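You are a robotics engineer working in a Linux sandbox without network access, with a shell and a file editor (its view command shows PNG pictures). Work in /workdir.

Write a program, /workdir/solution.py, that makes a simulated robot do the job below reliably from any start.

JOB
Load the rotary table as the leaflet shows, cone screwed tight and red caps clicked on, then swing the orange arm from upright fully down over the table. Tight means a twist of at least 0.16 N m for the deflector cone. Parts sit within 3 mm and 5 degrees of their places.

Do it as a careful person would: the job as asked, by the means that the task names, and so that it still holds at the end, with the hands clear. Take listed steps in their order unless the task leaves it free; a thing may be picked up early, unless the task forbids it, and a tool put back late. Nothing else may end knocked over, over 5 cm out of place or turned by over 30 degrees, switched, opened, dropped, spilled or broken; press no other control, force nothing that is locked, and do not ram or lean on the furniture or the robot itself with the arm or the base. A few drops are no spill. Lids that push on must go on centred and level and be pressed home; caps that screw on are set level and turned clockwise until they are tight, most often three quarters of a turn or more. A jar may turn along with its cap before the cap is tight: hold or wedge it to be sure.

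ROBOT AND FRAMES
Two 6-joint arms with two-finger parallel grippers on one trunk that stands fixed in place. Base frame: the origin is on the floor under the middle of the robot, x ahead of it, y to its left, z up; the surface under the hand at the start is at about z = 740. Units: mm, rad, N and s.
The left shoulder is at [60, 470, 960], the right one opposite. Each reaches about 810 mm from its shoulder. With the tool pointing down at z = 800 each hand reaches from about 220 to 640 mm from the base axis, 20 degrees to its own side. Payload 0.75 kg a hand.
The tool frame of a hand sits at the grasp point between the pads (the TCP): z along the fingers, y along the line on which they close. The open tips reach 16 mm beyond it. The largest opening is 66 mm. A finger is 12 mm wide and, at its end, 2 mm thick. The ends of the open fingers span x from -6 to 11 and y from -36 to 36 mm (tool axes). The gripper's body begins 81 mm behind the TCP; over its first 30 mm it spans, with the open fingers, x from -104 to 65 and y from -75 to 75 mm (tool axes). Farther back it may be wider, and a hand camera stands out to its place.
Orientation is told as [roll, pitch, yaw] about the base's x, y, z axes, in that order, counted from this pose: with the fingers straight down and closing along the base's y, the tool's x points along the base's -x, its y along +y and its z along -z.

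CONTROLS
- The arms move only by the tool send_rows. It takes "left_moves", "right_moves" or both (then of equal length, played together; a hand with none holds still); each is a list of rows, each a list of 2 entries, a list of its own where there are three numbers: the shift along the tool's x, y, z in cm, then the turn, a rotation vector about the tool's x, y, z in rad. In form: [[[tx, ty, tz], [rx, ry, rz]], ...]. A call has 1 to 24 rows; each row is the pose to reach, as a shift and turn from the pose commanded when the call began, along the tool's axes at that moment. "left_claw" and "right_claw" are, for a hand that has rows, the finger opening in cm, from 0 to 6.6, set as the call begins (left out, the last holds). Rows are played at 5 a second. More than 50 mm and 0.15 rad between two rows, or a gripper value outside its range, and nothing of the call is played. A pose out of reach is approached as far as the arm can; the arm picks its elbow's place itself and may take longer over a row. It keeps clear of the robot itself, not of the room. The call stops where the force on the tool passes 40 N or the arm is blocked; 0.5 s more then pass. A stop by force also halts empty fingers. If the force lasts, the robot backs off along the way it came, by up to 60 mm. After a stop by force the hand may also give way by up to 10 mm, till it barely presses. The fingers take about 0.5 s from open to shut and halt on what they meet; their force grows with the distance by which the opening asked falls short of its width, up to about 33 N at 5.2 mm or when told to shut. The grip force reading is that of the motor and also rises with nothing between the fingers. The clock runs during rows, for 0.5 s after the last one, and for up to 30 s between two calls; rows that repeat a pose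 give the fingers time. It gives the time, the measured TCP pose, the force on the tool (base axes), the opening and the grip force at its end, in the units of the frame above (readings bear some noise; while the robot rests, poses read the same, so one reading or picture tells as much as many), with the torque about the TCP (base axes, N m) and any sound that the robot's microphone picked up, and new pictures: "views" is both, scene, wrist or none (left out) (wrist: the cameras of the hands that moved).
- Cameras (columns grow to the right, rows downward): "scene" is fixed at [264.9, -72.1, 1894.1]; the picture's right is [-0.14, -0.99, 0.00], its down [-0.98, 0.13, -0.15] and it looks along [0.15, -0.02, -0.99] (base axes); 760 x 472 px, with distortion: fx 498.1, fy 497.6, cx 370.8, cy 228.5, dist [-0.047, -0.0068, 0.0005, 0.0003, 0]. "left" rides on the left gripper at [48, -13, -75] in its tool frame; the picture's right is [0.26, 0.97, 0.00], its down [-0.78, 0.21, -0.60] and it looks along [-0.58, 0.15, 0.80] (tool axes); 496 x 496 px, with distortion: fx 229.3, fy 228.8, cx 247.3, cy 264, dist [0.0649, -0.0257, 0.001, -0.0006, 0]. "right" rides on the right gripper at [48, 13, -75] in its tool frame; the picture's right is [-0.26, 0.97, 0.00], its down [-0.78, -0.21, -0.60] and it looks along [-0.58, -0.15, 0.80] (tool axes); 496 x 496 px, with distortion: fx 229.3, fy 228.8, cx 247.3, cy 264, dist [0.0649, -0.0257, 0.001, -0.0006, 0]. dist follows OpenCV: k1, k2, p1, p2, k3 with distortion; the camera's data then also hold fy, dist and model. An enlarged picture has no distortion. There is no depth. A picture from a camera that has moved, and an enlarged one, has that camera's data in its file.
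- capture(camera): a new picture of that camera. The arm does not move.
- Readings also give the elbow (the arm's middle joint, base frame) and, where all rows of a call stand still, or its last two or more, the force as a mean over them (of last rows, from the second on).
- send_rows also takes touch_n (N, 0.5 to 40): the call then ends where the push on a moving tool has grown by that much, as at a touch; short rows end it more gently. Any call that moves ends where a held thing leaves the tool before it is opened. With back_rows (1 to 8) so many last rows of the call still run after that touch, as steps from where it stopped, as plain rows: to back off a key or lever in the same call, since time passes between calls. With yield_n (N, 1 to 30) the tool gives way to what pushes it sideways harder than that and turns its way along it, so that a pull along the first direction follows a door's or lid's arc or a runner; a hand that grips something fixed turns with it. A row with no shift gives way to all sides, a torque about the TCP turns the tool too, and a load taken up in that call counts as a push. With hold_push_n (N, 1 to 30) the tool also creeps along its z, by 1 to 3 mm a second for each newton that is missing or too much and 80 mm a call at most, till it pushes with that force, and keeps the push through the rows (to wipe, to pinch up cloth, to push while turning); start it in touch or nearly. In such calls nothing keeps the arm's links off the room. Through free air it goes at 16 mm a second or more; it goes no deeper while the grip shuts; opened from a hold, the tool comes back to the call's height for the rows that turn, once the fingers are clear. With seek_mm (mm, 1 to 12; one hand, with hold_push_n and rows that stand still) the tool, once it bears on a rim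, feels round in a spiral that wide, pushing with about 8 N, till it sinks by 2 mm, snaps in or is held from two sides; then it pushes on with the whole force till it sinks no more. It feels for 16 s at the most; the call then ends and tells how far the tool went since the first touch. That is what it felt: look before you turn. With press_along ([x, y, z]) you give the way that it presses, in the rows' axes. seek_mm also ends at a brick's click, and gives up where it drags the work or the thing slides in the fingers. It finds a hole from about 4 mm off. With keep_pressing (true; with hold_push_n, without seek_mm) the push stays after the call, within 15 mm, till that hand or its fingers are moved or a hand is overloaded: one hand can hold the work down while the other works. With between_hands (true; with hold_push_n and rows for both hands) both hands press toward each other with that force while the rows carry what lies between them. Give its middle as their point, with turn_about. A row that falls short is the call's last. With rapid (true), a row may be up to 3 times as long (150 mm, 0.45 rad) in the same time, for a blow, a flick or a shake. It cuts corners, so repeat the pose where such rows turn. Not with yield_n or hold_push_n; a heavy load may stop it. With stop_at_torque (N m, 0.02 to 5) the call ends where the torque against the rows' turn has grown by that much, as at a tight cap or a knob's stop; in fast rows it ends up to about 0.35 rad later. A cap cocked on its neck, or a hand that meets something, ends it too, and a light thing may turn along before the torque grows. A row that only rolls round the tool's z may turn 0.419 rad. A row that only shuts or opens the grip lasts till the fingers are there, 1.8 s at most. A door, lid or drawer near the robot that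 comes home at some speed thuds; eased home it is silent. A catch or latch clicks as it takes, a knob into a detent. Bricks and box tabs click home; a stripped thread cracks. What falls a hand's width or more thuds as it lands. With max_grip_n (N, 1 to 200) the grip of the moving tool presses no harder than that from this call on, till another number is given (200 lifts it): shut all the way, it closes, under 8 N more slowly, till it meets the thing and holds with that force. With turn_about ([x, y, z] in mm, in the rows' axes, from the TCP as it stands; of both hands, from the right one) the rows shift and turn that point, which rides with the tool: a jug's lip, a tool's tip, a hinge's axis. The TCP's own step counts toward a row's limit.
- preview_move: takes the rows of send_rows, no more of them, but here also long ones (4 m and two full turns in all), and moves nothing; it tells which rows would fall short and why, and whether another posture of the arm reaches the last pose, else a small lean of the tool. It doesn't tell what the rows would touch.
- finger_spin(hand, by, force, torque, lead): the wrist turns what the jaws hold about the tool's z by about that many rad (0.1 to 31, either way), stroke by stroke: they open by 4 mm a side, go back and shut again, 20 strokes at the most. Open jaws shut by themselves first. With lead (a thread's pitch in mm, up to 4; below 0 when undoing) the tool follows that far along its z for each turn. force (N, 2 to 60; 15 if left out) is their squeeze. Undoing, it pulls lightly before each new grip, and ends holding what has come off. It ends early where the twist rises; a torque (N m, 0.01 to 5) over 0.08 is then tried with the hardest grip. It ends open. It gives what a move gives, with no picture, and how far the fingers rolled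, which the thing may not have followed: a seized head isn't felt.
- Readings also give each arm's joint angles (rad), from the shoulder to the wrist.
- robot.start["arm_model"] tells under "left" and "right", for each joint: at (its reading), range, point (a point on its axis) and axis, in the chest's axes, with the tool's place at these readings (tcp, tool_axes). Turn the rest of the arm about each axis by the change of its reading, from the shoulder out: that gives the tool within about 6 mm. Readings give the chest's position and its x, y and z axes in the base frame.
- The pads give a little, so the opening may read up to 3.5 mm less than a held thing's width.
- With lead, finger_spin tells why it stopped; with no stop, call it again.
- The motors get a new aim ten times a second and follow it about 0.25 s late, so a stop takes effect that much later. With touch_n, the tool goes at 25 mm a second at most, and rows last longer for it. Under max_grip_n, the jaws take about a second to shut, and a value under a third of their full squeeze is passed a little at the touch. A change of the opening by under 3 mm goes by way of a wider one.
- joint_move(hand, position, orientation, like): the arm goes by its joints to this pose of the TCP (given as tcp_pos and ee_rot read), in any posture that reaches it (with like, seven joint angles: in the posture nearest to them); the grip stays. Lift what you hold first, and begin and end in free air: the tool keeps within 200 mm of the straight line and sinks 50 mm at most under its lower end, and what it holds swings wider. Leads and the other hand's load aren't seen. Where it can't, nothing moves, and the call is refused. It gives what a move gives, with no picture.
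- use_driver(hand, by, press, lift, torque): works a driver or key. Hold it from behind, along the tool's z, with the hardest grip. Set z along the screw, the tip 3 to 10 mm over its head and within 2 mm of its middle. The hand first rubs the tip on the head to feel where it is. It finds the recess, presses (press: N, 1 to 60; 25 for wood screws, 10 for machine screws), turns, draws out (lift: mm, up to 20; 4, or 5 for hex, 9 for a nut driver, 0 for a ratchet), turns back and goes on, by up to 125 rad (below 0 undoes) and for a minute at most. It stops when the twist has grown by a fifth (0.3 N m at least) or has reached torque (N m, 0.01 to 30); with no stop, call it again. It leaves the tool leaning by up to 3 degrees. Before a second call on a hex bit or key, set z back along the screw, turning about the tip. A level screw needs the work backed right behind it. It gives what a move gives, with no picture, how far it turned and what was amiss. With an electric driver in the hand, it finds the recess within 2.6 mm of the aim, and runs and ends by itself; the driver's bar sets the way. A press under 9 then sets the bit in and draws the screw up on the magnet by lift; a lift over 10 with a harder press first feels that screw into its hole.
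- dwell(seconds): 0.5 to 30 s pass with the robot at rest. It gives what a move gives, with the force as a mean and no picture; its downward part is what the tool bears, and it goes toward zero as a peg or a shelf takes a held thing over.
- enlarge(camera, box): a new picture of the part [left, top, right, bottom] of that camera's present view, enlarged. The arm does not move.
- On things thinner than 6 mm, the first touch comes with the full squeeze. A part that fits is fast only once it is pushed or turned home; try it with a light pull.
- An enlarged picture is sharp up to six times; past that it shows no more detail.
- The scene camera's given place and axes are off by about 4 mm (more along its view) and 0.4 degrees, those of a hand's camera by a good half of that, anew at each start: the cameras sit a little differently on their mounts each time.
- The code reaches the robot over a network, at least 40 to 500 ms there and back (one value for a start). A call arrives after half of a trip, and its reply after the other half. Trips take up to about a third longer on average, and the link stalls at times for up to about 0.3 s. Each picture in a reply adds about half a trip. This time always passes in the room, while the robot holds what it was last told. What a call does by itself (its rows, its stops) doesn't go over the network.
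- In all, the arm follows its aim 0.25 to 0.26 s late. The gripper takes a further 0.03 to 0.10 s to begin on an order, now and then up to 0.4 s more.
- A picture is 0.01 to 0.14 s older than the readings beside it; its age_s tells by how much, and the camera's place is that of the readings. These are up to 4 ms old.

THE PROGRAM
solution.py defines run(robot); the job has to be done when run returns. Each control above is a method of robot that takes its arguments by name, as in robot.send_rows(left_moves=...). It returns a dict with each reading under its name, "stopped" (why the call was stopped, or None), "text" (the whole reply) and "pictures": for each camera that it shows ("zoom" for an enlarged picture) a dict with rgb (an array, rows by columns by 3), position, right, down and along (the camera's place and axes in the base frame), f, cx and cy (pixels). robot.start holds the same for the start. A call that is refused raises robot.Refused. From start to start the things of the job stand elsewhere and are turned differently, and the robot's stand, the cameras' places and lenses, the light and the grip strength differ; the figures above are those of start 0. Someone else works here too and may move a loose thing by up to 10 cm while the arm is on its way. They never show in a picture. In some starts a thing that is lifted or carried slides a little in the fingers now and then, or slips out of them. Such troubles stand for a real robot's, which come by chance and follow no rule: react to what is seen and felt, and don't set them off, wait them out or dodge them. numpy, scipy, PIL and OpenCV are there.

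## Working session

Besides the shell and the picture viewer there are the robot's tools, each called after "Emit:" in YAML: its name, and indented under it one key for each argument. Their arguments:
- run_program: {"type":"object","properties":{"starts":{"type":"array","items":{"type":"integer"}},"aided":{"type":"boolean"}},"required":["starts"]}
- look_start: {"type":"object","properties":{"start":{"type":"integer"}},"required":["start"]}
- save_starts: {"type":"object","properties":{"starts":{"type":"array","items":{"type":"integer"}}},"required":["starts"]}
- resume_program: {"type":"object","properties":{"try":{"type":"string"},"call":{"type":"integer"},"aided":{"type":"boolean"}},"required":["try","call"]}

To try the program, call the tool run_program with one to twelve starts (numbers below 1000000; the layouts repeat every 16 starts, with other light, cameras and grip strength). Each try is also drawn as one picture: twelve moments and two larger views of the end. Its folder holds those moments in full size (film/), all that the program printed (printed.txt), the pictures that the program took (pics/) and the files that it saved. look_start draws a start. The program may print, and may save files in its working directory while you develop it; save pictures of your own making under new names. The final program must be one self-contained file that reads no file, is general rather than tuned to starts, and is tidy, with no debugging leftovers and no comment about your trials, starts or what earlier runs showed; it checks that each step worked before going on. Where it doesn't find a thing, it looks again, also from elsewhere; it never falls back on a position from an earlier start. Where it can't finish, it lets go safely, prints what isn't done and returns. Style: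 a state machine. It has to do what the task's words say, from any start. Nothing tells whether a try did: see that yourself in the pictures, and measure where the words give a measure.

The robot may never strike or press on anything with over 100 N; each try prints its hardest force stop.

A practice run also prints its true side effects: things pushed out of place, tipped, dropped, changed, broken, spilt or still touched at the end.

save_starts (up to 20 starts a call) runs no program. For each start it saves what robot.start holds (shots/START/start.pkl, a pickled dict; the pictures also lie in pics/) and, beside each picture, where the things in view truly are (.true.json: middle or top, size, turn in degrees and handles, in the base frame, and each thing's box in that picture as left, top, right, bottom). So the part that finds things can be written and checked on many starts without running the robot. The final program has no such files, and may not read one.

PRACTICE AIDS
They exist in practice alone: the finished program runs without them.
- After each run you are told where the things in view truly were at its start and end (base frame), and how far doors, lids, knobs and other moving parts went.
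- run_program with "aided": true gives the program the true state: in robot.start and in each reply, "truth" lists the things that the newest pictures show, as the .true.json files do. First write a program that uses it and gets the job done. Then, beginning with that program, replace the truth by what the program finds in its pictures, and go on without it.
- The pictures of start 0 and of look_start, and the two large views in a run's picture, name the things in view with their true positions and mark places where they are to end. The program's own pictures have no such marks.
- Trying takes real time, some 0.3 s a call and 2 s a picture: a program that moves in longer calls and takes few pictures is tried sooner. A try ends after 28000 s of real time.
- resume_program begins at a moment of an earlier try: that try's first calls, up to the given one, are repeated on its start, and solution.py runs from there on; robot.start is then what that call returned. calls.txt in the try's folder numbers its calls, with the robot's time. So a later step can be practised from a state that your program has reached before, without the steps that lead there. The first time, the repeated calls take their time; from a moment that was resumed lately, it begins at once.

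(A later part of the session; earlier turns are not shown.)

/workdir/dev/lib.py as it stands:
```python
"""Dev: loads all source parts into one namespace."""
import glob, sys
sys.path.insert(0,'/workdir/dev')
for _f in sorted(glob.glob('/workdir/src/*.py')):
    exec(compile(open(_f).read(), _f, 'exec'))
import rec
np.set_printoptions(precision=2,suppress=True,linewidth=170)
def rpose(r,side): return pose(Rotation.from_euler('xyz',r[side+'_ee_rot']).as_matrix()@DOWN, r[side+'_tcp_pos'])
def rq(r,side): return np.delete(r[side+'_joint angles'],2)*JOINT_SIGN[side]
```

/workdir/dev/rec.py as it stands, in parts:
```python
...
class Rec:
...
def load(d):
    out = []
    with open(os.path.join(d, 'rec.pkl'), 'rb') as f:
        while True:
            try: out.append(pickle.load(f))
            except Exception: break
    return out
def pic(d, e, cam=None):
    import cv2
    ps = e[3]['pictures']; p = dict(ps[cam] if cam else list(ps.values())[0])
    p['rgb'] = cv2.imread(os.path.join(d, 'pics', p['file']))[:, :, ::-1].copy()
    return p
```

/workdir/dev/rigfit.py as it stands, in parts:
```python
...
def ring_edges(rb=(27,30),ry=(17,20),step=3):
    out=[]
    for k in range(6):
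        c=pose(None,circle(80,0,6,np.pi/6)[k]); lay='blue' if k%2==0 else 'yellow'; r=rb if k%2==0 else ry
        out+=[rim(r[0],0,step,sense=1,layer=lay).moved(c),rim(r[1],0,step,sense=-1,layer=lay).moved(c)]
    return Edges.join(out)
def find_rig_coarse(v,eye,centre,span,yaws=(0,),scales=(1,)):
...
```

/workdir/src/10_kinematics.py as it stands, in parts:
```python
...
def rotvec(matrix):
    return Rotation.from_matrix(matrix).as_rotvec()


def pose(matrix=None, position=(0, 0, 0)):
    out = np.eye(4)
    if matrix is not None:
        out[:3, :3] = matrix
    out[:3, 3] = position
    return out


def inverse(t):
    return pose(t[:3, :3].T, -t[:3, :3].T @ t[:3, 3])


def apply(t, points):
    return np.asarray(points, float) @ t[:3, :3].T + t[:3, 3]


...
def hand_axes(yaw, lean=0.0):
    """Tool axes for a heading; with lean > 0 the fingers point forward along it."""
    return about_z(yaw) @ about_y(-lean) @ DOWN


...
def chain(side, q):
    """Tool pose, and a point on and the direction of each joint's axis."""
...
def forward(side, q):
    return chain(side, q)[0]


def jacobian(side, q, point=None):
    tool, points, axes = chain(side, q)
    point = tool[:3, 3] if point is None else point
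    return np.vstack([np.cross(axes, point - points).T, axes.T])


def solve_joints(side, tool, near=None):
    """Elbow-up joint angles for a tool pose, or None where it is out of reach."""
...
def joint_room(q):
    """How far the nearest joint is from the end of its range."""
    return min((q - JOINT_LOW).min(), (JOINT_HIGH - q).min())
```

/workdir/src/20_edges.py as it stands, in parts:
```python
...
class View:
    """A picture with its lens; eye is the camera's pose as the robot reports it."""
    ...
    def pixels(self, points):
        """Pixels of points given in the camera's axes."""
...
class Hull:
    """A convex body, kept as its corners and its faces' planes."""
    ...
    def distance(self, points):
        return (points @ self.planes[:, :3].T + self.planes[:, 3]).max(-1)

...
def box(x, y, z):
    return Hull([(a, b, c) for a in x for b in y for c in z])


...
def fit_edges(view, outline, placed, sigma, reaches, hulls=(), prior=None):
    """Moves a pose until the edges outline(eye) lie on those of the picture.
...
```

```bash
cd /workdir
cat > solution.py <<'EOF'
import sys; sys.path.insert(0,'/workdir/dev')
from lib import *
from rec import Rec
import rigfit, time
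def run(robot):
    robot=Rec(robot); rng=np.random.default_rng(int(robot.start['left_tcp_pos'][1]*10)%1000)
    cmd={}
    def jm(side,T):
        robot.joint_move(hand=side,position=T[:3,3].tolist(),orientation=Rotation.from_matrix(T[:3,:3]@DOWN).as_euler('xyz').tolist()); cmd[side]=T
    def park(side):
        s=1 if side=='left' else -1
        jm(side,pose(hand_axes(-1.5*s),[30,230*s,1100]))
    park('left'); park('right')
    v=View(robot.capture(camera='scene')['pictures']['scene'])
    rig=rigfit.find_rig_coarse(v,v.eye,[470,-220,762],200); C=rig[:3,3]
    u=v.pixels(apply(inverse(v.eye),C)); robot.enlarge(camera='scene',box=[int(u[0]-100),int(u[1]-62),int(u[0]+100),int(u[1]+62)])
    G=np.vstack([box((-105,68),(-78,78),(-135,-75)).corners,box((-30,30),(-62,62),(-75,-40)).corners,box((-6,11),(-36,36),(0,16)).corners,box((-35,35),(-35,35),(-230,-135)).corners])
    GH=Hull(G)
    obs=np.vstack([np.c_[np.full(30,C[0]+x),np.full(30,C[1]),np.linspace(740,1095,30)] for x in (110,170)])
    def free(side,q):
        T,p,a=chain(side,q); W=apply(T,G)
        if W[:,2].min()<825 or W[:,0].max()>690: return False
        if GH.distance(apply(inverse(T),obs)).min()<55: return False
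        return np.linalg.norm(obs[:,None]-np.linspace(p[2],p[3],10),axis=2).min()>100
    for side in ('right','left'):
        s=1 if side=='left' else -1
        q=solve_joints(side,pose(hand_axes(-.6*s),[300,250*s,1020])); jm(side,forward(side,q)); n=0
        while n<(30 if side=='right' else 16):
            P=np.array([rng.uniform(260,660),rng.uniform(-750,120) if s<0 else rng.uniform(-150,280),rng.uniform(845,940)])
            d=C-P; yaw=np.arctan2(d[1],d[0])+rng.normal()*.3 if np.hypot(*d[:2])>130 else rng.uniform(-1.5,2)
            R=rot(rng.normal(size=3)*.12)@hand_axes(yaw,rng.uniform(-.1,.7)); T=pose(R,P)
            q2=solve_joints(side,T)
            if q2 is None or joint_room(q2)<.2 or q2[4]<.3 or q2[2]<.5 or abs(q2[3])>1.3: continue
            eye=T@pose(np.array([[.256*s,.9667,0],[-.7755,.2053*s,-.597],[-.577,.1528*s,.8022]]).T,[47.8,-12.6*s,-74.7])
            c=apply(inverse(eye),C); u=c[:2]/c[2]*229+[247,264]
            if c[2]<0 or not(150<u[0]<330 and 70<u[1]<300) or np.linalg.norm(c)>470 or (eye[2,3]-C[2])/np.linalg.norm(c)<.33: continue
            k=int(max(np.abs(q2-q).sum()/.1,3))+1
            path=np.linspace(q,q2,k+1)[1:]
            if not all(free(side,x) for x in path): 
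                if rng.random()>.02: continue
                q2=solve_joints(side,pose(hand_axes(-.6*s),[300,250*s,1020])); path=np.linspace(q,q2,int(np.abs(q2-q).sum()/.1)+3)[1:]
                if not all(free(side,x) for x in path): continue
                c=None
            ok=True
            for i in range(0,len(path),22):
                Ts=[forward(side,x) for x in path[i:i+22]]; Ts+=Ts[-1:]*2
                rows=[inverse(cmd[side])@t for t in Ts]
                r=robot.send_rows(**{side+'_moves':[[(t[:3,3]/10).tolist(),rotvec(t[:3,:3]).tolist()] for t in rows]}) if max(gap(a,b)[0] for a,b in zip([cmd[side]]+Ts,Ts))<49 else None
                if r is None: ok=False; break
                cmd[side]=Ts[-1]; q=path[i:i+22][-1]
                if r['stopped']: print('stopped',r['stopped']); return
            if not ok or c is None: continue
            h=min(229*150/np.linalg.norm(c),247); n+=1
            if h>170: robot.capture(camera=side)
            else:
                u=np.clip(u,h,495-h); robot.enlarge(camera=side,box=[int(u[0]-h),int(u[1]-h),int(u[0]+h),int(u[1]+h)])
        T=cmd[side]; jm(side,pose(hand_axes(-.6*s),[300,250*s,1050]))
        for w in (5,3.5,2,1,0,6.6): robot.send_rows(**{side+'_moves':[[[0,0,0],[0,0,0]]]*4,side+'_claw':w,'views':'wrist'})
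        park(side)
    print(time.time()-robot.t0)
EOF
```

```text
(no output)
```

Emit:
run_program:
  starts: [0,7]

```text
start 0: the program ran to its end; ended at 456 s after 154 calls; force stops 0; side effects: none; picture: runs/007_start0/film.png
truly, at the start (base frame, mm): arbor middle [354.0, 44.0, 768.0], turned -14.0 degrees; large gear middle [695.0, -500.0, 748.0], turned -118.0 degrees; arbor middle [328.0, -18.0, 768.0], turned 71.0 degrees; small gear middle [385.0, -637.0, 748.0], turned -23.0 degrees; arbor middle [339.0, -181.0, 768.0], turned 46.0 degrees; large gear middle [722.0, -254.0, 748.0], turned -57.0 degrees; arbor middle [576.0, 112.0, 772.0], turned 161.0 degrees; small gear middle [346.0, -510.0, 748.0], turned -12.0 degrees; arbor middle [466.0, -32.0, 768.0], turned -35.0 degrees; large gear middle [342.0, -357.0, 748.0], turned -127.0 degrees; arbor middle [361.0, 147.0, 750.0], turned 39.0 degrees; small gear middle [363.0, -235.0, 748.0], turned -128.0 degrees; mask cap middle [434.0, 243.0, 750.0], turned 149.0 degrees; mask cap middle [519.0, 161.0, 750.0], turned 11.0 degrees; mask cap middle [532.0, -19.0, 750.0], turned -173.0 degrees; mask cap middle [658.0, -97.0, 750.0], turned 24.0 degrees
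truly, at the end (base frame, mm): arbor middle [354.0, 44.0, 768.0], turned -14.0 degrees; large gear middle [695.0, -500.0, 748.0], turned -118.0 degrees; arbor middle [328.0, -18.0, 768.0], turned 71.0 degrees; small gear middle [385.0, -637.0, 748.0], turned -23.0 degrees; arbor middle [339.0, -181.0, 768.0], turned 46.0 degrees; large gear middle [722.0, -254.0, 748.0], turned -57.0 degrees; arbor middle [576.0, 112.0, 772.0], turned 161.0 degrees; small gear middle [346.0, -510.0, 748.0], turned -12.0 degrees; arbor middle [466.0, -32.0, 768.0], turned -35.0 degrees; large gear middle [342.0, -357.0, 748.0], turned -127.0 degrees; arbor middle [361.0, 147.0, 750.0], turned 39.0 degrees; small gear middle [363.0, -235.0, 748.0], turned -128.0 degrees; mask cap middle [434.0, 243.0, 750.0], turned 149.0 degrees; mask cap middle [519.0, 161.0, 750.0], turned 11.0 degrees; mask cap middle [532.0, -19.0, 750.0], turned -173.0 degrees; mask cap middle [658.0, -97.0, 750.0], turned 24.0 degrees
446.99712657928467

start 7: the program ran to its end; ended at 503 s after 162 calls; force stops 0; side effects: none; picture: runs/007_start7/film.png
truly, at the start (base frame, mm): arbor middle [294.0, 140.0, 768.0], turned 97.0 degrees; large gear middle [287.0, -210.0, 748.0], turned 78.0 degrees; arbor middle [446.0, 144.0, 768.0], turned 144.0 degrees; small gear middle [551.0, -651.0, 748.0], turned 8.0 degrees; arbor middle [549.0, -29.0, 768.0], turned -117.0 degrees; large gear middle [655.0, -376.0, 748.0], turned 63.0 degrees; arbor middle [635.0, 96.0, 768.0], turned 92.0 degrees; small gear middle [656.0, -260.0, 748.0], turned 50.0 degrees; arbor middle [502.0, 115.0, 772.0], turned -58.0 degrees; large gear middle [414.0, -560.0, 752.0], turned 113.0 degrees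; arbor middle [516.0, 25.0, 772.0], turned 125.0 degrees; small gear middle [559.0, -501.0, 748.0], turned -103.0 degrees; mask cap middle [324.0, 196.0, 750.0], turned 94.0 degrees; mask cap middle [507.0, 254.0, 750.0], turned 46.0 degrees; mask cap middle [651.0, 174.0, 750.0], turned -61.0 degrees; mask cap middle [439.0, 226.0, 750.0], turned 166.0 degrees
truly, at the end (base frame, mm): arbor middle [294.0, 140.0, 768.0], turned 97.0 degrees; large gear middle [287.0, -210.0, 748.0], turned 78.0 degrees; arbor middle [446.0, 144.0, 768.0], turned 144.0 degrees; small gear middle [551.0, -651.0, 748.0], turned 8.0 degrees; arbor middle [549.0, -29.0, 768.0], turned -117.0 degrees; large gear middle [655.0, -376.0, 748.0], turned 63.0 degrees; arbor middle [635.0, 96.0, 768.0], turned 92.0 degrees; small gear middle [656.0, -260.0, 748.0], turned 50.0 degrees; arbor middle [502.0, 115.0, 772.0], turned -58.0 degrees; large gear middle [414.0, -560.0, 752.0], turned 113.0 degrees; arbor middle [516.0, 25.0, 772.0], turned 125.0 degrees; small gear middle [559.0, -501.0, 748.0], turned -103.0 degrees; mask cap middle [324.0, 196.0, 750.0], turned 94.0 degrees; mask cap middle [507.0, 254.0, 750.0], turned 46.0 degrees; mask cap middle [651.0, 174.0, 750.0], turned -61.0 degrees; mask cap middle [439.0, 226.0, 750.0], turned 166.0 degrees
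493.27433156967163
```

```bash
cd /workdir; cat > dev/cal1.py <<'EOF'
import sys,glob,pickle; sys.path.insert(0,'/workdir/dev')
from lib import *
import rigfit
RE=rigfit.ring_edges()
for d in sys.argv[1:]:
    L=rec.load(d); v=View(rec.pic(d,L[3])); T=rigfit.find_rig_coarse(v,v.eye,[470,-220,762],200)
    v=View(rec.pic(d,L[4])); f=fit_edges(v,lambda e:RE,inverse(v.eye)@T,[20,20,.01,.001,.001,.2],(8,4,3,2,2)); T0=v.eye@f.placed
    f=fit_edges(v,lambda e:RE,inverse(v.eye)@T,[20,20,20,.001,.001,.2],(8,4,3,2,2)); print(d,T0[:3,3],(v.eye@f.placed)[:3,3],f.share)
    out=[]; cmd={}; hist={'left':[],'right':[]}
    for e in L[1:]:
        if e[1]=='joint_move': cmd[e[2]['hand']]=pose(Rotation.from_euler('xyz',e[2]['orientation']).as_matrix()@DOWN,e[2]['position'])
        if e[1]=='send_rows':
            side='left' if 'left_moves' in e[2] else 'right'; m=e[2][side+'_moves'][-1]; prev=cmd[side]; cmd[side]=prev@pose(rot(m[1]),np.array(m[0])*10); last=e[3]
        if e[1] in('capture','enlarge') and e[2]['camera']!='scene':
            v=View(rec.pic(d,e))
            T=rigfit.find_rig_coarse(v,v.eye,T0[:3,3],70,np.radians([-4,0,4]),(.72,.8,.86,.93,1,1.07,1.14,1.2,1.28))
            s=v.focal[0]/np.linalg.norm(T[:3,3]-v.eye[:3,3])
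            f=fit_edges(v,lambda e:RE,inverse(v.eye)@T,[20,20,20,.1,.1,.1],np.array([10,8,6,4,3,2,2,2])*max(s,.8))
            Tr=rpose(last,side); E=T0@inverse(f.placed)@inverse(v.eye)
            out.append(dict(side=side,placed=f.placed,spread=f.spread,share=f.share,count=f.count,q=solve_joints(side,Tr),qr=rq(last,side),qc=solve_joints(side,cmd[side]),qp=solve_joints(side,prev),eye=v.eye,Tr=Tr,n=e[0],force=last[side+'_force']))
            if len(sys.argv)==2: print(e[0],side[0],Tr[:3,3].round(),np.degrees(rotvec(E[:3,:3])),apply(E,Tr[:3,3])-Tr[:3,3],'%.2f %d'%(f.share,f.count))
    pickle.dump((T0,out),open(d+'/cal.pkl','wb'))
EOF
python3 dev/cal1.py runs/007_start0; python3 dev/cal1.py runs/007_start7 | head -1
```

```text
runs/007_start0 [ 511.83 -170.01  762.  ] [ 513.49 -170.66  754.3 ] 0.8437242602438179
8 r [ 399. -320.  935.] [ 2.89  4.02 -4.45] [  5.04  -4.8  -19.74] 0.66 385
12 r [293. -68. 887.] [-0.29  2.09 -5.99] [  3.69 -11.67 -26.29] 0.63 361
14 r [ 371. -167.  875.] [ 1.06  1.42 -6.86] [  9.65 -17.7  -28.51] 0.52 266
19 r [ 526. -491.  891.] [ 3.85  2.9  -3.76] [ 12.07  -8.71 -17.14] 0.57 329
23 r [ 368. -138.  898.] [ 0.05  3.11 -5.36] [  2.9   -8.67 -23.56] 0.50 241
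26 r [ 312. -178.  913.] [ 0.77  2.32 -6.66] [  7.93 -17.12 -27.93] 0.63 340
28 r [ 299. -206.  928.] [ 0.36  4.02 -5.31] [  0.42  -8.42 -23.16] 0.67 374
31 r [ 344. -146.  900.] [ 0.76  2.75 -6.35] [  6.82 -14.36 -27.58] 0.53 273
33 r [ 298. -122.  846.] [ 0.72  0.05 -6.66] [  8.47 -18.01 -26.7 ] 0.49 217
36 r [ 297. -157.  880.] [-0.05  3.18 -6.37] [  6.02 -12.53 -28.63] 0.50 245
40 r [ 376. -377.  927.] [ 4.08  3.46 -4.7 ] [  5.62  -6.05 -23.62] 0.57 331
44 r [ 411. -122.  854.] [ 1.27  2.17 -6.85] [ 13.06 -16.59 -28.77] 0.55 309
47 r [431. -91. 914.] [ 0.43  3.09 -4.81] [  5.14  -7.37 -23.44] 0.64 372
50 r [ 410. -261.  892.] [ 0.97  3.2  -5.48] [  2.86  -7.58 -23.21] 0.63 365
52 r [ 378. -223.  850.] [ 0.42  2.92 -6.19] [  3.   -10.48 -26.24] 0.50 253
54 r [ 439. -141.  931.] [ 0.77  3.27 -4.85] [  4.4   -8.61 -22.77] 0.69 399
56 r [326. -60. 919.] [-0.33  2.77 -5.06] [  3.06  -8.62 -24.18] 0.40 185
60 r [ 472. -380.  925.] [ 3.62  3.52 -4.51] [  7.64  -7.33 -20.68] 0.46 265
62 r [ 478. -251.  883.] [ 1.46  3.68 -4.77] [  6.01  -6.65 -20.93] 0.59 345
66 r [ 326. -116.  914.] [ 0.06  2.46 -5.76] [  3.04 -11.43 -24.82] 0.51 239
68 r [362. -92. 881.] [ 0.14  2.86 -5.91] [  4.62 -10.47 -26.37] 0.63 363
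70 r [ 390. -108.  863.] [ 0.51  2.23 -6.13] [  6.32 -12.14 -26.84] 0.53 264
73 r [ 349. -220.  913.] [ 0.47  3.65 -5.62] [  1.64  -7.33 -23.84] 0.44 238
76 r [309. -33. 892.] [-0.31  2.52 -5.4 ] [  3.63  -8.89 -24.79] 0.38 182
80 r [ 489. -231.  852.] [ 1.2   3.06 -5.79] [  5.69  -9.84 -25.54] 0.55 322
83 r [ 315. -271.  898.] [ 0.68  2.75 -6.48] [  1.93 -14.07 -27.28] 0.51 249
86 r [280. -96. 915.] [ 0.57  1.71 -6.52] [  7.97 -15.94 -27.31] 0.64 350
89 r [ 361. -208.  915.] [ 1.47  4.26 -5.45] [  4.87  -9.71 -27.01] 0.60 346
92 r [ 410. -178.  885.] [ 0.74  2.62 -6.11] [  5.01 -11.68 -26.58] 0.53 211
95 r [376. -20. 908.] [-0.29  3.14 -4.46] [  4.8   -6.21 -23.69] 0.65 381
106 l [293.  63. 932.] [-1.88  0.64  1.13] [ -5.83   4.22 -17.93] 0.62 360
108 l [369.  45. 903.] [-1.75  0.04  1.68] [ -0.22   4.86 -16.84] 0.61 354
111 l [534. 180. 890.] [-1.37 -0.64  2.19] [  2.47  14.53 -16.49] 0.31 179
114 l [397. -39. 909.] [-1.87  0.45  0.96] [  0.79  -1.02 -15.59] 0.55 319
117 l [342.  72. 854.] [-1.74  0.16  1.54] [ -2.25   5.62 -18.83] 0.52 300
120 l [484. -41. 921.] [-1.93  0.05  1.32] [  3.72   4.49 -15.63] 0.63 365
123 l [528. 172. 916.] [-1.12 -0.62  2.49] [  3.62  16.53 -16.51] 0.32 188
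126 l [380. -21. 864.] [-1.86  0.44  1.25] [ -0.98   1.74 -18.19] 0.58 340
128 l [361. -65. 904.] [-1.74  0.94  0.48] [ -3.42  -0.76 -19.52] 0.62 359
131 l [342.  69. 919.] [-1.92  0.38  1.16] [ -3.74   3.73 -18.04] 0.63 366
133 l [336.  47. 904.] [-1.86  0.65  1.05] [ -4.5    3.6  -19.04] 0.61 352
135 l [272.  -1. 899.] [-1.7   1.    0.97] [ -6.71   1.3  -18.76] 0.58 340
138 l [454.   8. 856.] [-1.72 -0.16  1.82] [  4.01   6.23 -18.53] 0.47 273
141 l [281. -13. 886.] [-1.53  1.29  0.74] [ -5.51  -0.41 -18.74] 0.32 188
143 l [423.  -8. 879.] [-1.83  0.79  0.7 ] [ -1.57   2.51 -20.01] 0.47 270
146 l [400. -36. 887.] [-1.9   0.28  1.17] [  0.85   0.78 -16.21] 0.66 381
runs/007_start7 [ 468.45 -179.45  762.  ] [ 467.26 -179.1   765.87] 0.8382360572804268
```

```bash
cd /workdir; cat > dev/cal2.py <<'EOF'
import sys,glob,pickle; sys.path.insert(0,'/workdir/dev')
from lib import *
def grav(side,q):
    T,p,a=chain(side,q); g=np.array([0,0,-9.81e-3])
    bodies=[(1,.8,p[1]+.68*(p[2]-p[1])),(2,.75,p[2]+.52*(p[3]-p[2])),(4,.1,p[4]+45*T[:3,2]),(5,.85,apply(T,[-12,0,-95]))]
    return np.array([sum(m*np.cross(c-p[j],g)@a[j] for k,m,c in bodies if k>=j) for j in range(6)])
def mount(side):
    s=1 if side=='left' else -1
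    return pose(rot(rotvec(np.array([[.256*s,.9667,0],[-.7755,.2053*s,-.597],[-.577,.1528*s,.8022]]).T)),[47.8,-12.6*s,-74.7])
if __name__=='__main__':
  for d in sys.argv[1:]:
    T0,out=pickle.load(open(d+'/cal.pkl','rb'))
    for side in ('right','left'):
        O=[o for o in out if o['side']==side and o['share']>.3]
        for o in O: o['g']=grav(side,o['q']); o['dir']=np.sign(o['qc']-o['qp'])
        def model(x,o):
            q=o['q']+x[:6]+x[6:12]*o['g']+x[24:30]*np.tanh(o['g']/.03)+x[30:36]*o['dir']
            S=pose(None,SHOULDER[side])
            return S@pose(rot(x[15:18]),x[12:15])@inverse(S)@forward(side,q)@pose(rot(x[21:24]),x[18:21])@mount(side)
        def errs(x):
            r=[]
            for o in O:
                E=inverse(T0)@model(x,o)@o['placed']; r.append(np.r_[E[:3,3],rotvec(E[:3,:3])])
            return np.array(r)
        for name,sg in (('off',[.05]*6+[1e-6]*6+[20]*3+[1e-6]*3+[3]*3+[.005]*3+[1e-6]*12),
                        ('off+flex',[.05]*6+[.03]*6+[20]*3+[1e-6]*3+[3]*3+[.005]*3+[1e-6]*12),
                        ('+base',[.05]*6+[.03]*6+[20]*3+[.02]*3+[3]*3+[.005]*3+[1e-6]*12),
                        ('+play',[.05]*6+[.03]*6+[20]*3+[.02]*3+[3]*3+[.005]*3+[.01]*12)):
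            sg=np.array(sg)
            def res(y):
                r=errs(y*sg); return np.r_[np.concatenate([ri/np.sqrt(np.diag(o['spread'])+np.array([1,1,1,.003,.003,.003])**2) for ri,o in zip(r,O)]),y]
            f=least_squares(res,np.zeros(36)); x=f.x*sg; r=errs(x)
            print(d,side,name,'rms',r.std(0)*[1,1,1,57.3,57.3,57.3])
            if name in('off+flex','+play'): print('   off',np.degrees(x[:6]),'flex',x[6:12]*1000,'base',x[12:15],np.degrees(x[15:18]),'\n   cam',x[18:21],np.degrees(x[21:24]),'playg',x[24:30]*1000,'playd',x[30:]*1000)
        A=np.array([o['qr']-o['qc'] for o in O])*1000
        for j in range(6):
            X=np.array([[1,o['g'][j],o['dir'][j]] for o in O]); c=np.linalg.lstsq(X,A[:,j],rcond=None)[0]; print('   j',j,c,'res %.1f'%(A[:,j]-X@c).std(),'g %.2f+-%.2f'%(X[:,1].mean(),X[:,1].std()))
EOF
python3 dev/cal2.py runs/007_start0 runs/007_start7
```

```text
runs/007_start0 right off rms [1.12 1.47 1.   0.09 0.09 0.07]
runs/007_start0 right off+flex rms [1.07 1.26 0.71 0.1  0.14 0.07]
   off [-0.71  0.66  0.66  3.13  2.67  3.39] flex [-0.   -0.69 -6.53 -7.12  1.63 12.16] base [ 12.98  -7.63 -25.94] [0. 0. 0.] 
   cam [ 2.28  0.83 -2.31] [0.06 0.02 0.03] playg [-0. -0.  0.  0.  0.  0.] playd [ 0. -0.  0.  0. -0. -0.]
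runs/007_start0 right +base rms [1.07 1.25 0.69 0.11 0.14 0.07]
runs/007_start0 right +play rms [1.03 1.17 0.65 0.12 0.14 0.07]
   off [-0.64  0.36  0.65  3.13  2.69  3.35] flex [ 0.   -0.42 -6.5  -7.79 -0.88  0.59] base [ 13.02  -7.24 -25.78] [-0.09  0.16 -0.1 ] 
   cam [ 2.18  0.66 -2.25] [ 0.07 -0.06  0.03] playg [-0.    0.25  0.45  0.76  1.09  0.49] playd [0.47 0.11 1.22 0.6  0.96 0.43]
   j 0 [ 0.86  0.   -2.43] res 1.6 g 0.00+-0.00
   j 1 [  0.85   2.11 -12.16] res 3.1 g 7.01+-1.49
   j 2 [ 7.64  0.09 -6.41] res 3.5 g 3.58+-0.22
   j 3 [-0.56  9.69 -3.4 ] res 2.6 g 0.17+-0.26
   j 4 [-0.6   9.22 -3.18] res 3.8 g 0.02+-0.18
   j 5 [ -0.06 109.98  -4.8 ] res 3.4 g -0.00+-0.01
runs/007_start0 left off rms [1.34 2.41 0.9  0.08 0.05 0.12]
runs/007_start0 left off+flex rms [1.18 2.29 0.64 0.11 0.08 0.1 ]
   off [ 0.74 -0.41  2.79 -1.64 -2.04  0.22] flex [  0.     0.78 -10.07   1.74  11.28  -8.29] base [ -2.67   3.3  -17.21] [0. 0. 0.] 
   cam [ 2.72 -2.46 -1.17] [0.   0.05 0.  ] playg [-0.  0.  0.  0.  0. -0.] playd [ 0.  0.  0.  0. -0.  0.]
runs/007_start0 left +base rms [1.16 2.26 0.65 0.09 0.09 0.1 ]
runs/007_start0 left +play rms [0.97 2.21 0.5  0.11 0.08 0.09]
   off [ 0.53 -0.96  2.63 -1.63 -1.78  0.05] flex [ 0.    0.89 -9.3  -0.54  3.12 -1.06] base [ -1.21   3.96 -17.46] [0.37 0.24 0.09] 
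   cam [ 2.39 -2.91 -1.3 ] [-0.02 -0.    0.  ] playg [ 0.   -0.67  1.84  0.16 -1.23 -3.1 ] playd [ 1.3   0.55  0.51  1.4  -0.7   1.87]
   j 0 [ 0.11  0.   -1.55] res 1.4 g 0.00+-0.00
   j 1 [  8.54   1.38 -14.11] res 1.8 g 8.63+-1.14
   j 2 [15.56 -2.24 -7.72] res 3.4 g 4.05+-0.17
   j 3 [ 0.35 19.38 -1.31] res 2.6 g 0.05+-0.25
   j 4 [ 5.14 -7.59 -5.12] res 3.1 g 0.34+-0.10
   j 5 [  1.29 -13.28  -3.92] res 4.6 g -0.00+-0.01
runs/007_start7 right off rms [1.9  1.71 1.23 0.11 0.17 0.08]
runs/007_start7 right off+flex rms [1.69 1.51 1.02 0.13 0.19 0.08]
   off [ 0.08  1.19 -0.48  0.65  0.68  1.57] flex [-0.   -1.07 -2.14 -7.99  0.81 -1.45] base [ 13.51 -15.75 -23.56] [-0. -0. -0.] 
   cam [ 3.84  0.25 -6.32] [-0.09 -0.02  0.02] playg [-0.  0. -0.  0.  0.  0.] playd [-0. -0.  0.  0. -0.  0.]
runs/007_start7 right +base rms [1.69 1.53 0.91 0.11 0.18 0.07]
runs/007_start7 right +play rms [1.46 1.38 0.78 0.11 0.21 0.09]
   off [-0.03  1.17 -0.6   0.72  0.67  1.46] flex [ 0.   -1.1  -1.77 -9.94 -4.34 -0.73] base [ 12.74 -14.62 -22.93] [-0.21 -0.04 -0.01] 
   cam [ 3.82 -0.27 -6.34] [-0.25 -0.09  0.01] playg [ 0.    0.82 -0.42  1.73  0.97  0.62] playd [-0.78  1.29  2.8   0.02  0.88 -0.73]
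   j 0 [ 0.06  0.   -3.08] res 2.0 g 0.00+-0.00
   j 1 [  1.32   2.21 -10.9 ] res 5.2 g 6.10+-2.13
   j 2 [ 2.96  1.18 -8.5 ] res 2.8 g 3.46+-0.28
   j 3 [-0.1   7.76 -2.41] res 3.5 g -0.07+-0.32
   j 4 [-1.01  1.57 -3.73] res 3.2 g -0.01+-0.25
   j 5 [ -1.51 183.34  -4.39] res 3.6 g 0.00+-0.01
runs/007_start7 left off rms [1.42 0.71 0.62 0.06 0.08 0.15]
runs/007_start7 left off+flex rms [1.3  0.65 0.67 0.07 0.11 0.13]
   off [-0.95  0.5   1.88  4.66 -0.55  3.21] flex [ 0.   -0.11 -5.41 15.83  6.22  0.19] base [  7.62 -12.65 -11.75] [ 0. -0. -0.] 
   cam [ 4.77 -1.53  0.35] [-0.41 -0.    0.03] playg [-0. -0. -0.  0. -0.  0.] playd [-0.  0.  0.  0. -0.  0.]
runs/007_start7 left +base rms [1.21 0.62 0.47 0.1  0.12 0.15]
runs/007_start7 left +play rms [0.79 0.31 0.5  0.13 0.13 0.14]
   off [-0.56  0.93  0.72  4.48 -0.35  3.5 ] flex [ 0.   -0.03 -3.47 -1.34  0.32 -0.37] base [  3.28 -12.99  -9.77] [ 0.24 -0.21 -0.09] 
   cam [ 4.48 -0.56  0.49] [-0.24 -0.    0.03] playg [-0.    0.65  0.5   3.71 -0.26 -1.58] playd [ 0.3   2.64  4.24  1.18 -0.37  1.38]
   j 0 [-0.24  0.   -2.58] res 1.5 g 0.00+-0.00
   j 1 [ -5.62   2.97 -15.19] res 3.2 g 9.38+-0.86
   j 2 [36.8  -7.11 -7.66] res 5.3 g 4.15+-0.14
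   j 3 [-2.62 15.95 -1.05] res 1.3 g 0.10+-0.17
   j 4 [ 1.69  2.51 -2.21] res 4.4 g 0.27+-0.12
   j 5 [  0.84 -45.45  -4.72] res 1.7 g -0.01+-0.01
```

```bash
cd /workdir; cat > /tmp/c3.py <<'EOF'
import sys,glob,pickle; sys.path.insert(0,'/workdir/dev')
from lib import *
from cal2 import grav,mount
for d in ('runs/007_start0','runs/007_start7'):
    T0,out=pickle.load(open(d+'/cal.pkl','rb'))
    O=[o for o in out if o['share']>.3]
    for o in O: o['g']=grav(o['side'],o['q']); o['dir']=np.sign(o['qc']-o['qp'])
    def errs(x):
        r=[]; T=pose(rot(x[3:6]),x[:3])@pose(None,[0,0,24]); T=pose(T[:3,:3]@T0[:3,:3],T0[:3,3]+T[:3,3])
        for o in O:
            y=x[7:31] if o['side']=='right' else x[31:]
            q=o['q']+y[:6]+y[6:12]*o['g']+y[18:24]*o['dir']
            P=o['placed'].copy(); P[:3,3]*=(1+x[6])*78/80
            E=inverse(T)@forward(o['side'],q)@pose(rot(y[15:18]),y[12:15])@mount(o['side'])@P; r.append(np.r_[E[:3,3],rotvec(E[:3,:3])])
        return np.array(r)
    a=[.05]*6+[.005]*6+[3]*3+[.005]*3+[.002]*6
    sg=np.array([20]*3+[.0001,.0001,.01]+[.03]+a+a)
    def res(y):
        r=errs(y*sg); return np.r_[np.concatenate([ri/np.sqrt(np.diag(o['spread'])+np.array([.5,.5,.5,.001,.001,.001])**2) for ri,o in zip(r,O)]),y]
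    f=least_squares(res,np.zeros(55),loss='soft_l1'); x=f.x*sg; r=errs(x)
    print(d,'rms',r.std(0)*[1,1,1,57.3,57.3,57.3],'rig',T0[:3,3]+x[:3]+[0,0,24],'R',78*(1+x[6]))
    for y in (x[7:31],x[31:]): print('  off',np.degrees(y[:6]),'flex',y[6:12]*1e3,'cam',y[12:15],np.degrees(y[15:18]),'play',y[18:]*1e3)
EOF
python3 /tmp/c3.py
```

```text
runs/007_start0 rms [0.29 0.57 0.26 0.09 0.08 0.08] rig [ 500.52 -174.18  790.13] R 77.85199630892429
  off [-1.84 -0.39  0.32  3.1   2.6   3.32] flex [-0.    0.19 -0.91 -2.26 -2.63  0.14] cam [-0.66  0.05  2.32] [ 0.03 -0.03  0.02] play [-0.12 -0.25  0.02  0.14  0.05 -0.57]
  off [-0.2  -0.89  0.6  -1.48 -1.4   0.16] flex [-0.    0.48 -0.01 -1.79  0.72 -0.3 ] cam [ 0.04 -1.42 -1.75] [0.13 0.16 0.  ] play [ 0.25 -0.1   0.19  0.56  0.65  0.22]
runs/007_start7 rms [0.45 0.35 0.44 0.12 0.15 0.08] rig [ 453.25 -169.47  787.82] R 77.85924533694703
  off [-0.3   0.16 -0.11  0.72  0.56  1.65] flex [-0.   -0.13  0.19 -1.96 -1.27 -0.48] cam [ 0.41  0.03 -2.  ] [-0.07 -0.06  0.01] play [ 0.15 -0.1   0.14 -0.08 -0.17  0.51]
  off [-1.59  0.47 -0.47  4.63  0.23  3.14] flex [ 0.   -0.35  1.67 -0.06  0.48 -0.02] cam [-0.58 -1.57 -2.31] [-0.5   0.22  0.02] play [ 0.18  0.29  0.52 -0.36 -0.13  0.38]
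```

```bash
cd /workdir
cat > /tmp/c4.py <<'EOF'
import sys,glob,pickle; sys.path.insert(0,'/workdir/dev')
from lib import *
from cal2 import grav,mount
for d in ('runs/006_start0','runs/007_start0','runs/007_start7'):
    L=rec.load(d); cmd={}; D={'left':[],'right':[]}
    for e in L[1:]:
        if e[1]=='joint_move': cmd[e[2]['hand']]=pose(Rotation.from_euler('xyz',e[2]['orientation']).as_matrix()@DOWN,e[2]['position'])
        if e[1]=='send_rows' and not (d.endswith('006_start0') and e[0]<14):
            side='left' if 'left_moves' in e[2] else 'right'; m=e[2][side+'_moves'][-1]; prev=cmd[side]; cmd[side]=prev@pose(rot(m[1]),np.array(m[0])*10); r=e[3]
            q=solve_joints(side,rpose(r,side)); qc=solve_joints(side,cmd[side]); J=jacobian(side,q)
            tau=J.T@np.r_[np.array(r[side+'_force'])/1000,r[side+'_wrist_torque']]
            D[side].append((qc-rq(r,side),tau,grav(side,q),qc-solve_joints(side,prev)))
    for side in D:
        if len(D[side])<10: continue
        A=np.array(D[side]); print(d,side,len(A))
        for j in range(6):
            X=np.c_[A[:,0,j],A[:,2,j],np.ones(len(A))]; c=np.linalg.lstsq(X,A[:,1,j],rcond=None)[0]
            m=abs(A[:,3,j])>.04; s=np.sign(A[m,3,j]); g=A[m,2,j]; t=''
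            if m.sum()>10:
                X2=np.c_[g,s,s*abs(g)]; c2=np.linalg.lstsq(X2,-A[m,0,j]*1000,rcond=None)[0]; t='edge=%.2f g %+.1f s %+.2f s|g| res %.1f'%(*c2,(X2@c2+A[m,0,j]*1000).std())
            print('  j',j,'tau = %.1f e %+.2f g %+.2f  res %.2f of %.2f |'%(*c,(X@c-A[:,1,j]).std(),A[:,1,j].std()),t)
EOF
python3 /tmp/c4.py
```

```text
runs/006_start0 right 52
  j 0 tau = -9.0 e +0.00 g +0.02  res 0.26 of 0.27 | 
  j 1 tau = -17.1 e -2.24 g +17.40  res 0.38 of 0.42 | 
  j 2 tau = -120.7 e +1.67 g -6.71  res 0.44 of 0.66 | 
  j 3 tau = -8.6 e -5.68 g +0.15  res 0.08 of 0.08 | 
  j 4 tau = 43.6 e +55.33 g -14.16  res 0.29 of 0.37 | 
  j 5 tau = 2.1 e +87.82 g +0.02  res 0.02 of 0.03 | 
runs/007_start0 left 32
  j 0 tau = -55.9 e -0.00 g -0.13  res 0.39 of 0.41 | edge=0.00 g -1.4 s +0.00 s|g| res 1.4
  j 1 tau = -5.0 e +0.11 g -0.86  res 0.41 of 0.46 | edge=2.47 g -4.2 s -1.21 s|g| res 1.9
  j 2 tau = -138.0 e +2.20 g -9.88  res 0.62 of 1.31 | edge=1.64 g -12.6 s +1.44 s|g| res 3.4
  j 3 tau = -3.0 e -0.00 g -0.01  res 0.08 of 0.09 | edge=16.99 g -3.3 s +8.50 s|g| res 3.2
  j 4 tau = 58.1 e +3.37 g -0.69  res 0.86 of 0.96 | edge=8.89 g -5.0 s +1.72 s|g| res 3.5
  j 5 tau = 0.3 e +0.60 g +0.00  res 0.03 of 0.03 | edge=2.64 g -3.3 s -41.61 s|g| res 4.8
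runs/007_start0 right 66
  j 0 tau = -10.1 e +0.00 g -0.07  res 0.29 of 0.29 | edge=0.00 g -2.4 s +0.00 s|g| res 1.6
  j 1 tau = -0.8 e +0.05 g -0.23  res 0.28 of 0.29 | edge=2.46 g -3.7 s -1.39 s|g| res 1.9
  j 2 tau = -155.5 e -0.15 g -0.63  res 0.64 of 1.25 | edge=1.97 g -11.1 s +1.18 s|g| res 3.1
  j 3 tau = -9.9 e -0.00 g +0.01  res 0.13 of 0.14 | edge=10.07 g -4.2 s +3.02 s|g| res 2.7
  j 4 tau = 73.0 e -0.39 g -0.04  res 0.75 of 0.85 | edge=0.52 g -3.7 s -5.96 s|g| res 3.4
  j 5 tau = 1.5 e -0.09 g +0.00  res 0.03 of 0.03 | edge=84.66 g -5.5 s +49.56 s|g| res 3.5
runs/007_start7 left 36
  j 0 tau = 57.7 e +0.00 g +0.04  res 0.42 of 0.46 | edge=0.00 g -2.8 s +0.00 s|g| res 1.7
  j 1 tau = -1.9 e +0.05 g -0.21  res 0.44 of 0.45 | edge=2.41 g +1.4 s -1.82 s|g| res 2.1
  j 2 tau = -131.1 e -0.45 g +0.83  res 0.89 of 1.39 | edge=1.88 g +3.8 s -2.72 s|g| res 5.4
  j 3 tau = 2.2 e +0.15 g -0.00  res 0.11 of 0.11 | edge=8.58 g -3.1 s +0.05 s|g| res 3.7
  j 4 tau = 67.4 e +1.66 g -0.19  res 1.02 of 1.08 | edge=9.32 g +0.0 s -14.43 s|g| res 3.6
  j 5 tau = 1.0 e +0.64 g +0.00  res 0.02 of 0.02 | edge=-133.33 g -4.6 s +88.86 s|g| res 4.3
runs/007_start7 right 70
  j 0 tau = -17.5 e +0.00 g +0.01  res 0.35 of 0.35 | edge=0.00 g -2.7 s +0.00 s|g| res 2.0
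  j 1 tau = 5.6 e +0.03 g +0.04  res 0.35 of 0.36 | edge=2.46 g -5.7 s -1.10 s|g| res 2.1
  j 2 tau = -144.3 e -0.75 g +1.75  res 0.56 of 1.38 | edge=1.86 g -13.7 s +1.46 s|g| res 3.3
  j 3 tau = -2.4 e +0.14 g +0.01  res 0.14 of 0.15 | edge=11.69 g -2.7 s +0.24 s|g| res 3.3
  j 4 tau = 79.3 e -0.54 g +0.06  res 0.72 of 0.84 | edge=2.33 g -4.3 s +1.03 s|g| res 3.1
  j 5 tau = 0.5 e +0.01 g -0.00  res 0.02 of 0.02 | edge=114.11 g -4.3 s +16.19 s|g| res 3.9
```

```bash
cd /workdir; cat > /tmp/c3.py <<'EOF'
import sys,glob,pickle; sys.path.insert(0,'/workdir/dev')
from lib import *
from cal2 import grav,mount
for d in ('runs/007_start0','runs/007_start7'):
  T0,out=pickle.load(open(d+'/cal.pkl','rb'))
  O=[o for o in out if o['share']>.45 and o['side']=='right']
  print('cam in tool', np.mean([(inverse(o['Tr'])@o['eye'])[:3,3] for o in O],0),np.std([(inverse(o['Tr'])@o['eye'])[:3,3] for o in O],0),np.mean([(inverse(forward('right',o['qr']))@o['eye'])[:3,3] for o in O],0),np.std([(inverse(forward('right',o['qr']))@o['eye'])[:3,3] for o in O],0))
  print(np.mean([(inverse(o['Tr'])@o['eye'])[:3,:3] for o in O],0).round(4).T.tolist())
  for o in O: o['g']=grav(o['side'],o['q']); o['dir']=np.sign(o['qc']-o['qp']); o['qe']=solve_joints('right',o['eye']@inverse(mount('right'))); o['qa']=(o['q']+o['qe']+o['qr'])/3
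  for key in ('q','qr','qe','qa'):
    def errs(x):
        r=[]; T=pose(rot(x[3:6]),x[:3])@pose(None,[0,0,24]); T=pose(T[:3,:3]@T0[:3,:3],T0[:3,3]+T[:3,3])
        for o in O:
            y=x[7:31]
            q=o[key]+y[:6]+y[6:12]*o['g']+y[18:24]*o['dir']
            P=o['placed'].copy(); P[:3,3]*=(1+x[6])*78/80
            E=inverse(T)@forward(o['side'],q)@pose(rot(y[15:18]),y[12:15])@mount(o['side'])@P; r.append(np.r_[E[:3,3],rotvec(E[:3,:3])])
        return np.array(r)
    a=[.05]*6+[.005]*6+[3]*3+[.005]*3+[.002]*6
    sg=np.array([20]*3+[.0001,.0001,.01]+[.03]+a)
    def res(y):
        r=errs(y*sg); return np.r_[np.concatenate([ri/np.sqrt(np.diag(o['spread'])+np.array([.3,.3,.3,.001,.001,.001])**2) for ri,o in zip(r,O)]),y]
    f=least_squares(res,np.zeros(31),loss='soft_l1'); x=f.x*sg; r=errs(x)
    print(d,key,'rms',r.std(0)*[1,1,1,57.3,57.3,57.3],'rig',T0[:3,3]+x[:3]+[0,0,24],'R %.2f'%(78*(1+x[6])),x[13:19]*1e3,x[25:]*1e3)
EOF
python3 /tmp/c3.py
```

```text
cam in tool [ 47.46  12.86 -74.49] [0.21 0.33 0.17] [ 47.43  12.84 -74.42] [0.37 0.43 0.22]
[[-0.2564, 0.9666, 0.0005], [-0.776, -0.2055, -0.5963], [-0.5763, -0.1533, 0.8028]]
runs/007_start0 q rms [0.27 0.27 0.25 0.08 0.09 0.05] rig [ 495.18 -165.9   790.7 ] R 77.95 [-0.    0.21 -1.58 -3.27 -3.21  0.14] [-0.17 -0.22  0.08  0.06  0.02 -0.65]
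runs/007_start0 qr rms [0.36 0.44 0.39 0.09 0.1  0.08] rig [ 495.15 -166.44  791.05] R 77.81 [ 0.    0.26 -2.07 -7.12 -6.57 -0.64] [ 0.15 -0.32 -0.28  0.34 -0.04  0.29]
runs/007_start0 qe rms [0.29 0.27 0.23 0.09 0.09 0.05] rig [ 495.24 -165.49  790.56] R 77.89 [ 0.    0.23 -1.73 -3.86 -3.26  0.07] [ 0.05 -0.15 -0.04  0.25  0.16 -0.33]
runs/007_start0 qa rms [0.28 0.29 0.25 0.08 0.09 0.05] rig [ 495.15 -165.94  790.77] R 77.89 [ 0.    0.24 -1.83 -4.8  -4.28 -0.17] [-0.01 -0.22 -0.05  0.2   0.09 -0.22]
cam in tool [ 47.79  13.01 -74.49] [0.36 0.17 0.2 ] [ 47.82  13.02 -74.42] [0.47 0.3  0.28]
[[-0.2549, 0.967, 0.0002], [-0.7763, -0.2045, -0.5963], [-0.5766, -0.1521, 0.8028]]
runs/007_start7 q rms [0.29 0.28 0.39 0.12 0.18 0.05] rig [ 450.98 -167.4   788.74] R 77.90 [ 0.   -0.01  0.02 -2.02 -2.67 -0.54] [ 0.1  -0.11  0.11 -0.12 -0.23  0.46]
runs/007_start7 qr rms [0.42 0.23 0.52 0.13 0.17 0.07] rig [ 451.22 -167.25  788.62] R 77.92 [ 0.    0.27 -1.44 -2.   -0.6  -0.52] [ 0.14 -0.3   0.33  0.3  -0.14  0.36]
runs/007_start7 qe rms [0.28 0.2  0.4  0.12 0.17 0.04] rig [ 450.74 -167.06  788.34] R 77.83 [ 0.    0.06  0.06 -1.55 -1.82 -0.31] [ 0.15 -0.07  0.08 -0.12  0.03  0.32]
runs/007_start7 qa rms [0.3  0.21 0.4  0.12 0.17 0.05] rig [ 450.98 -167.26  788.53] R 77.88 [ 0.    0.11 -0.39 -1.75 -1.66 -0.5 ] [ 0.12 -0.19  0.16  0.03 -0.1   0.4 ]
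```

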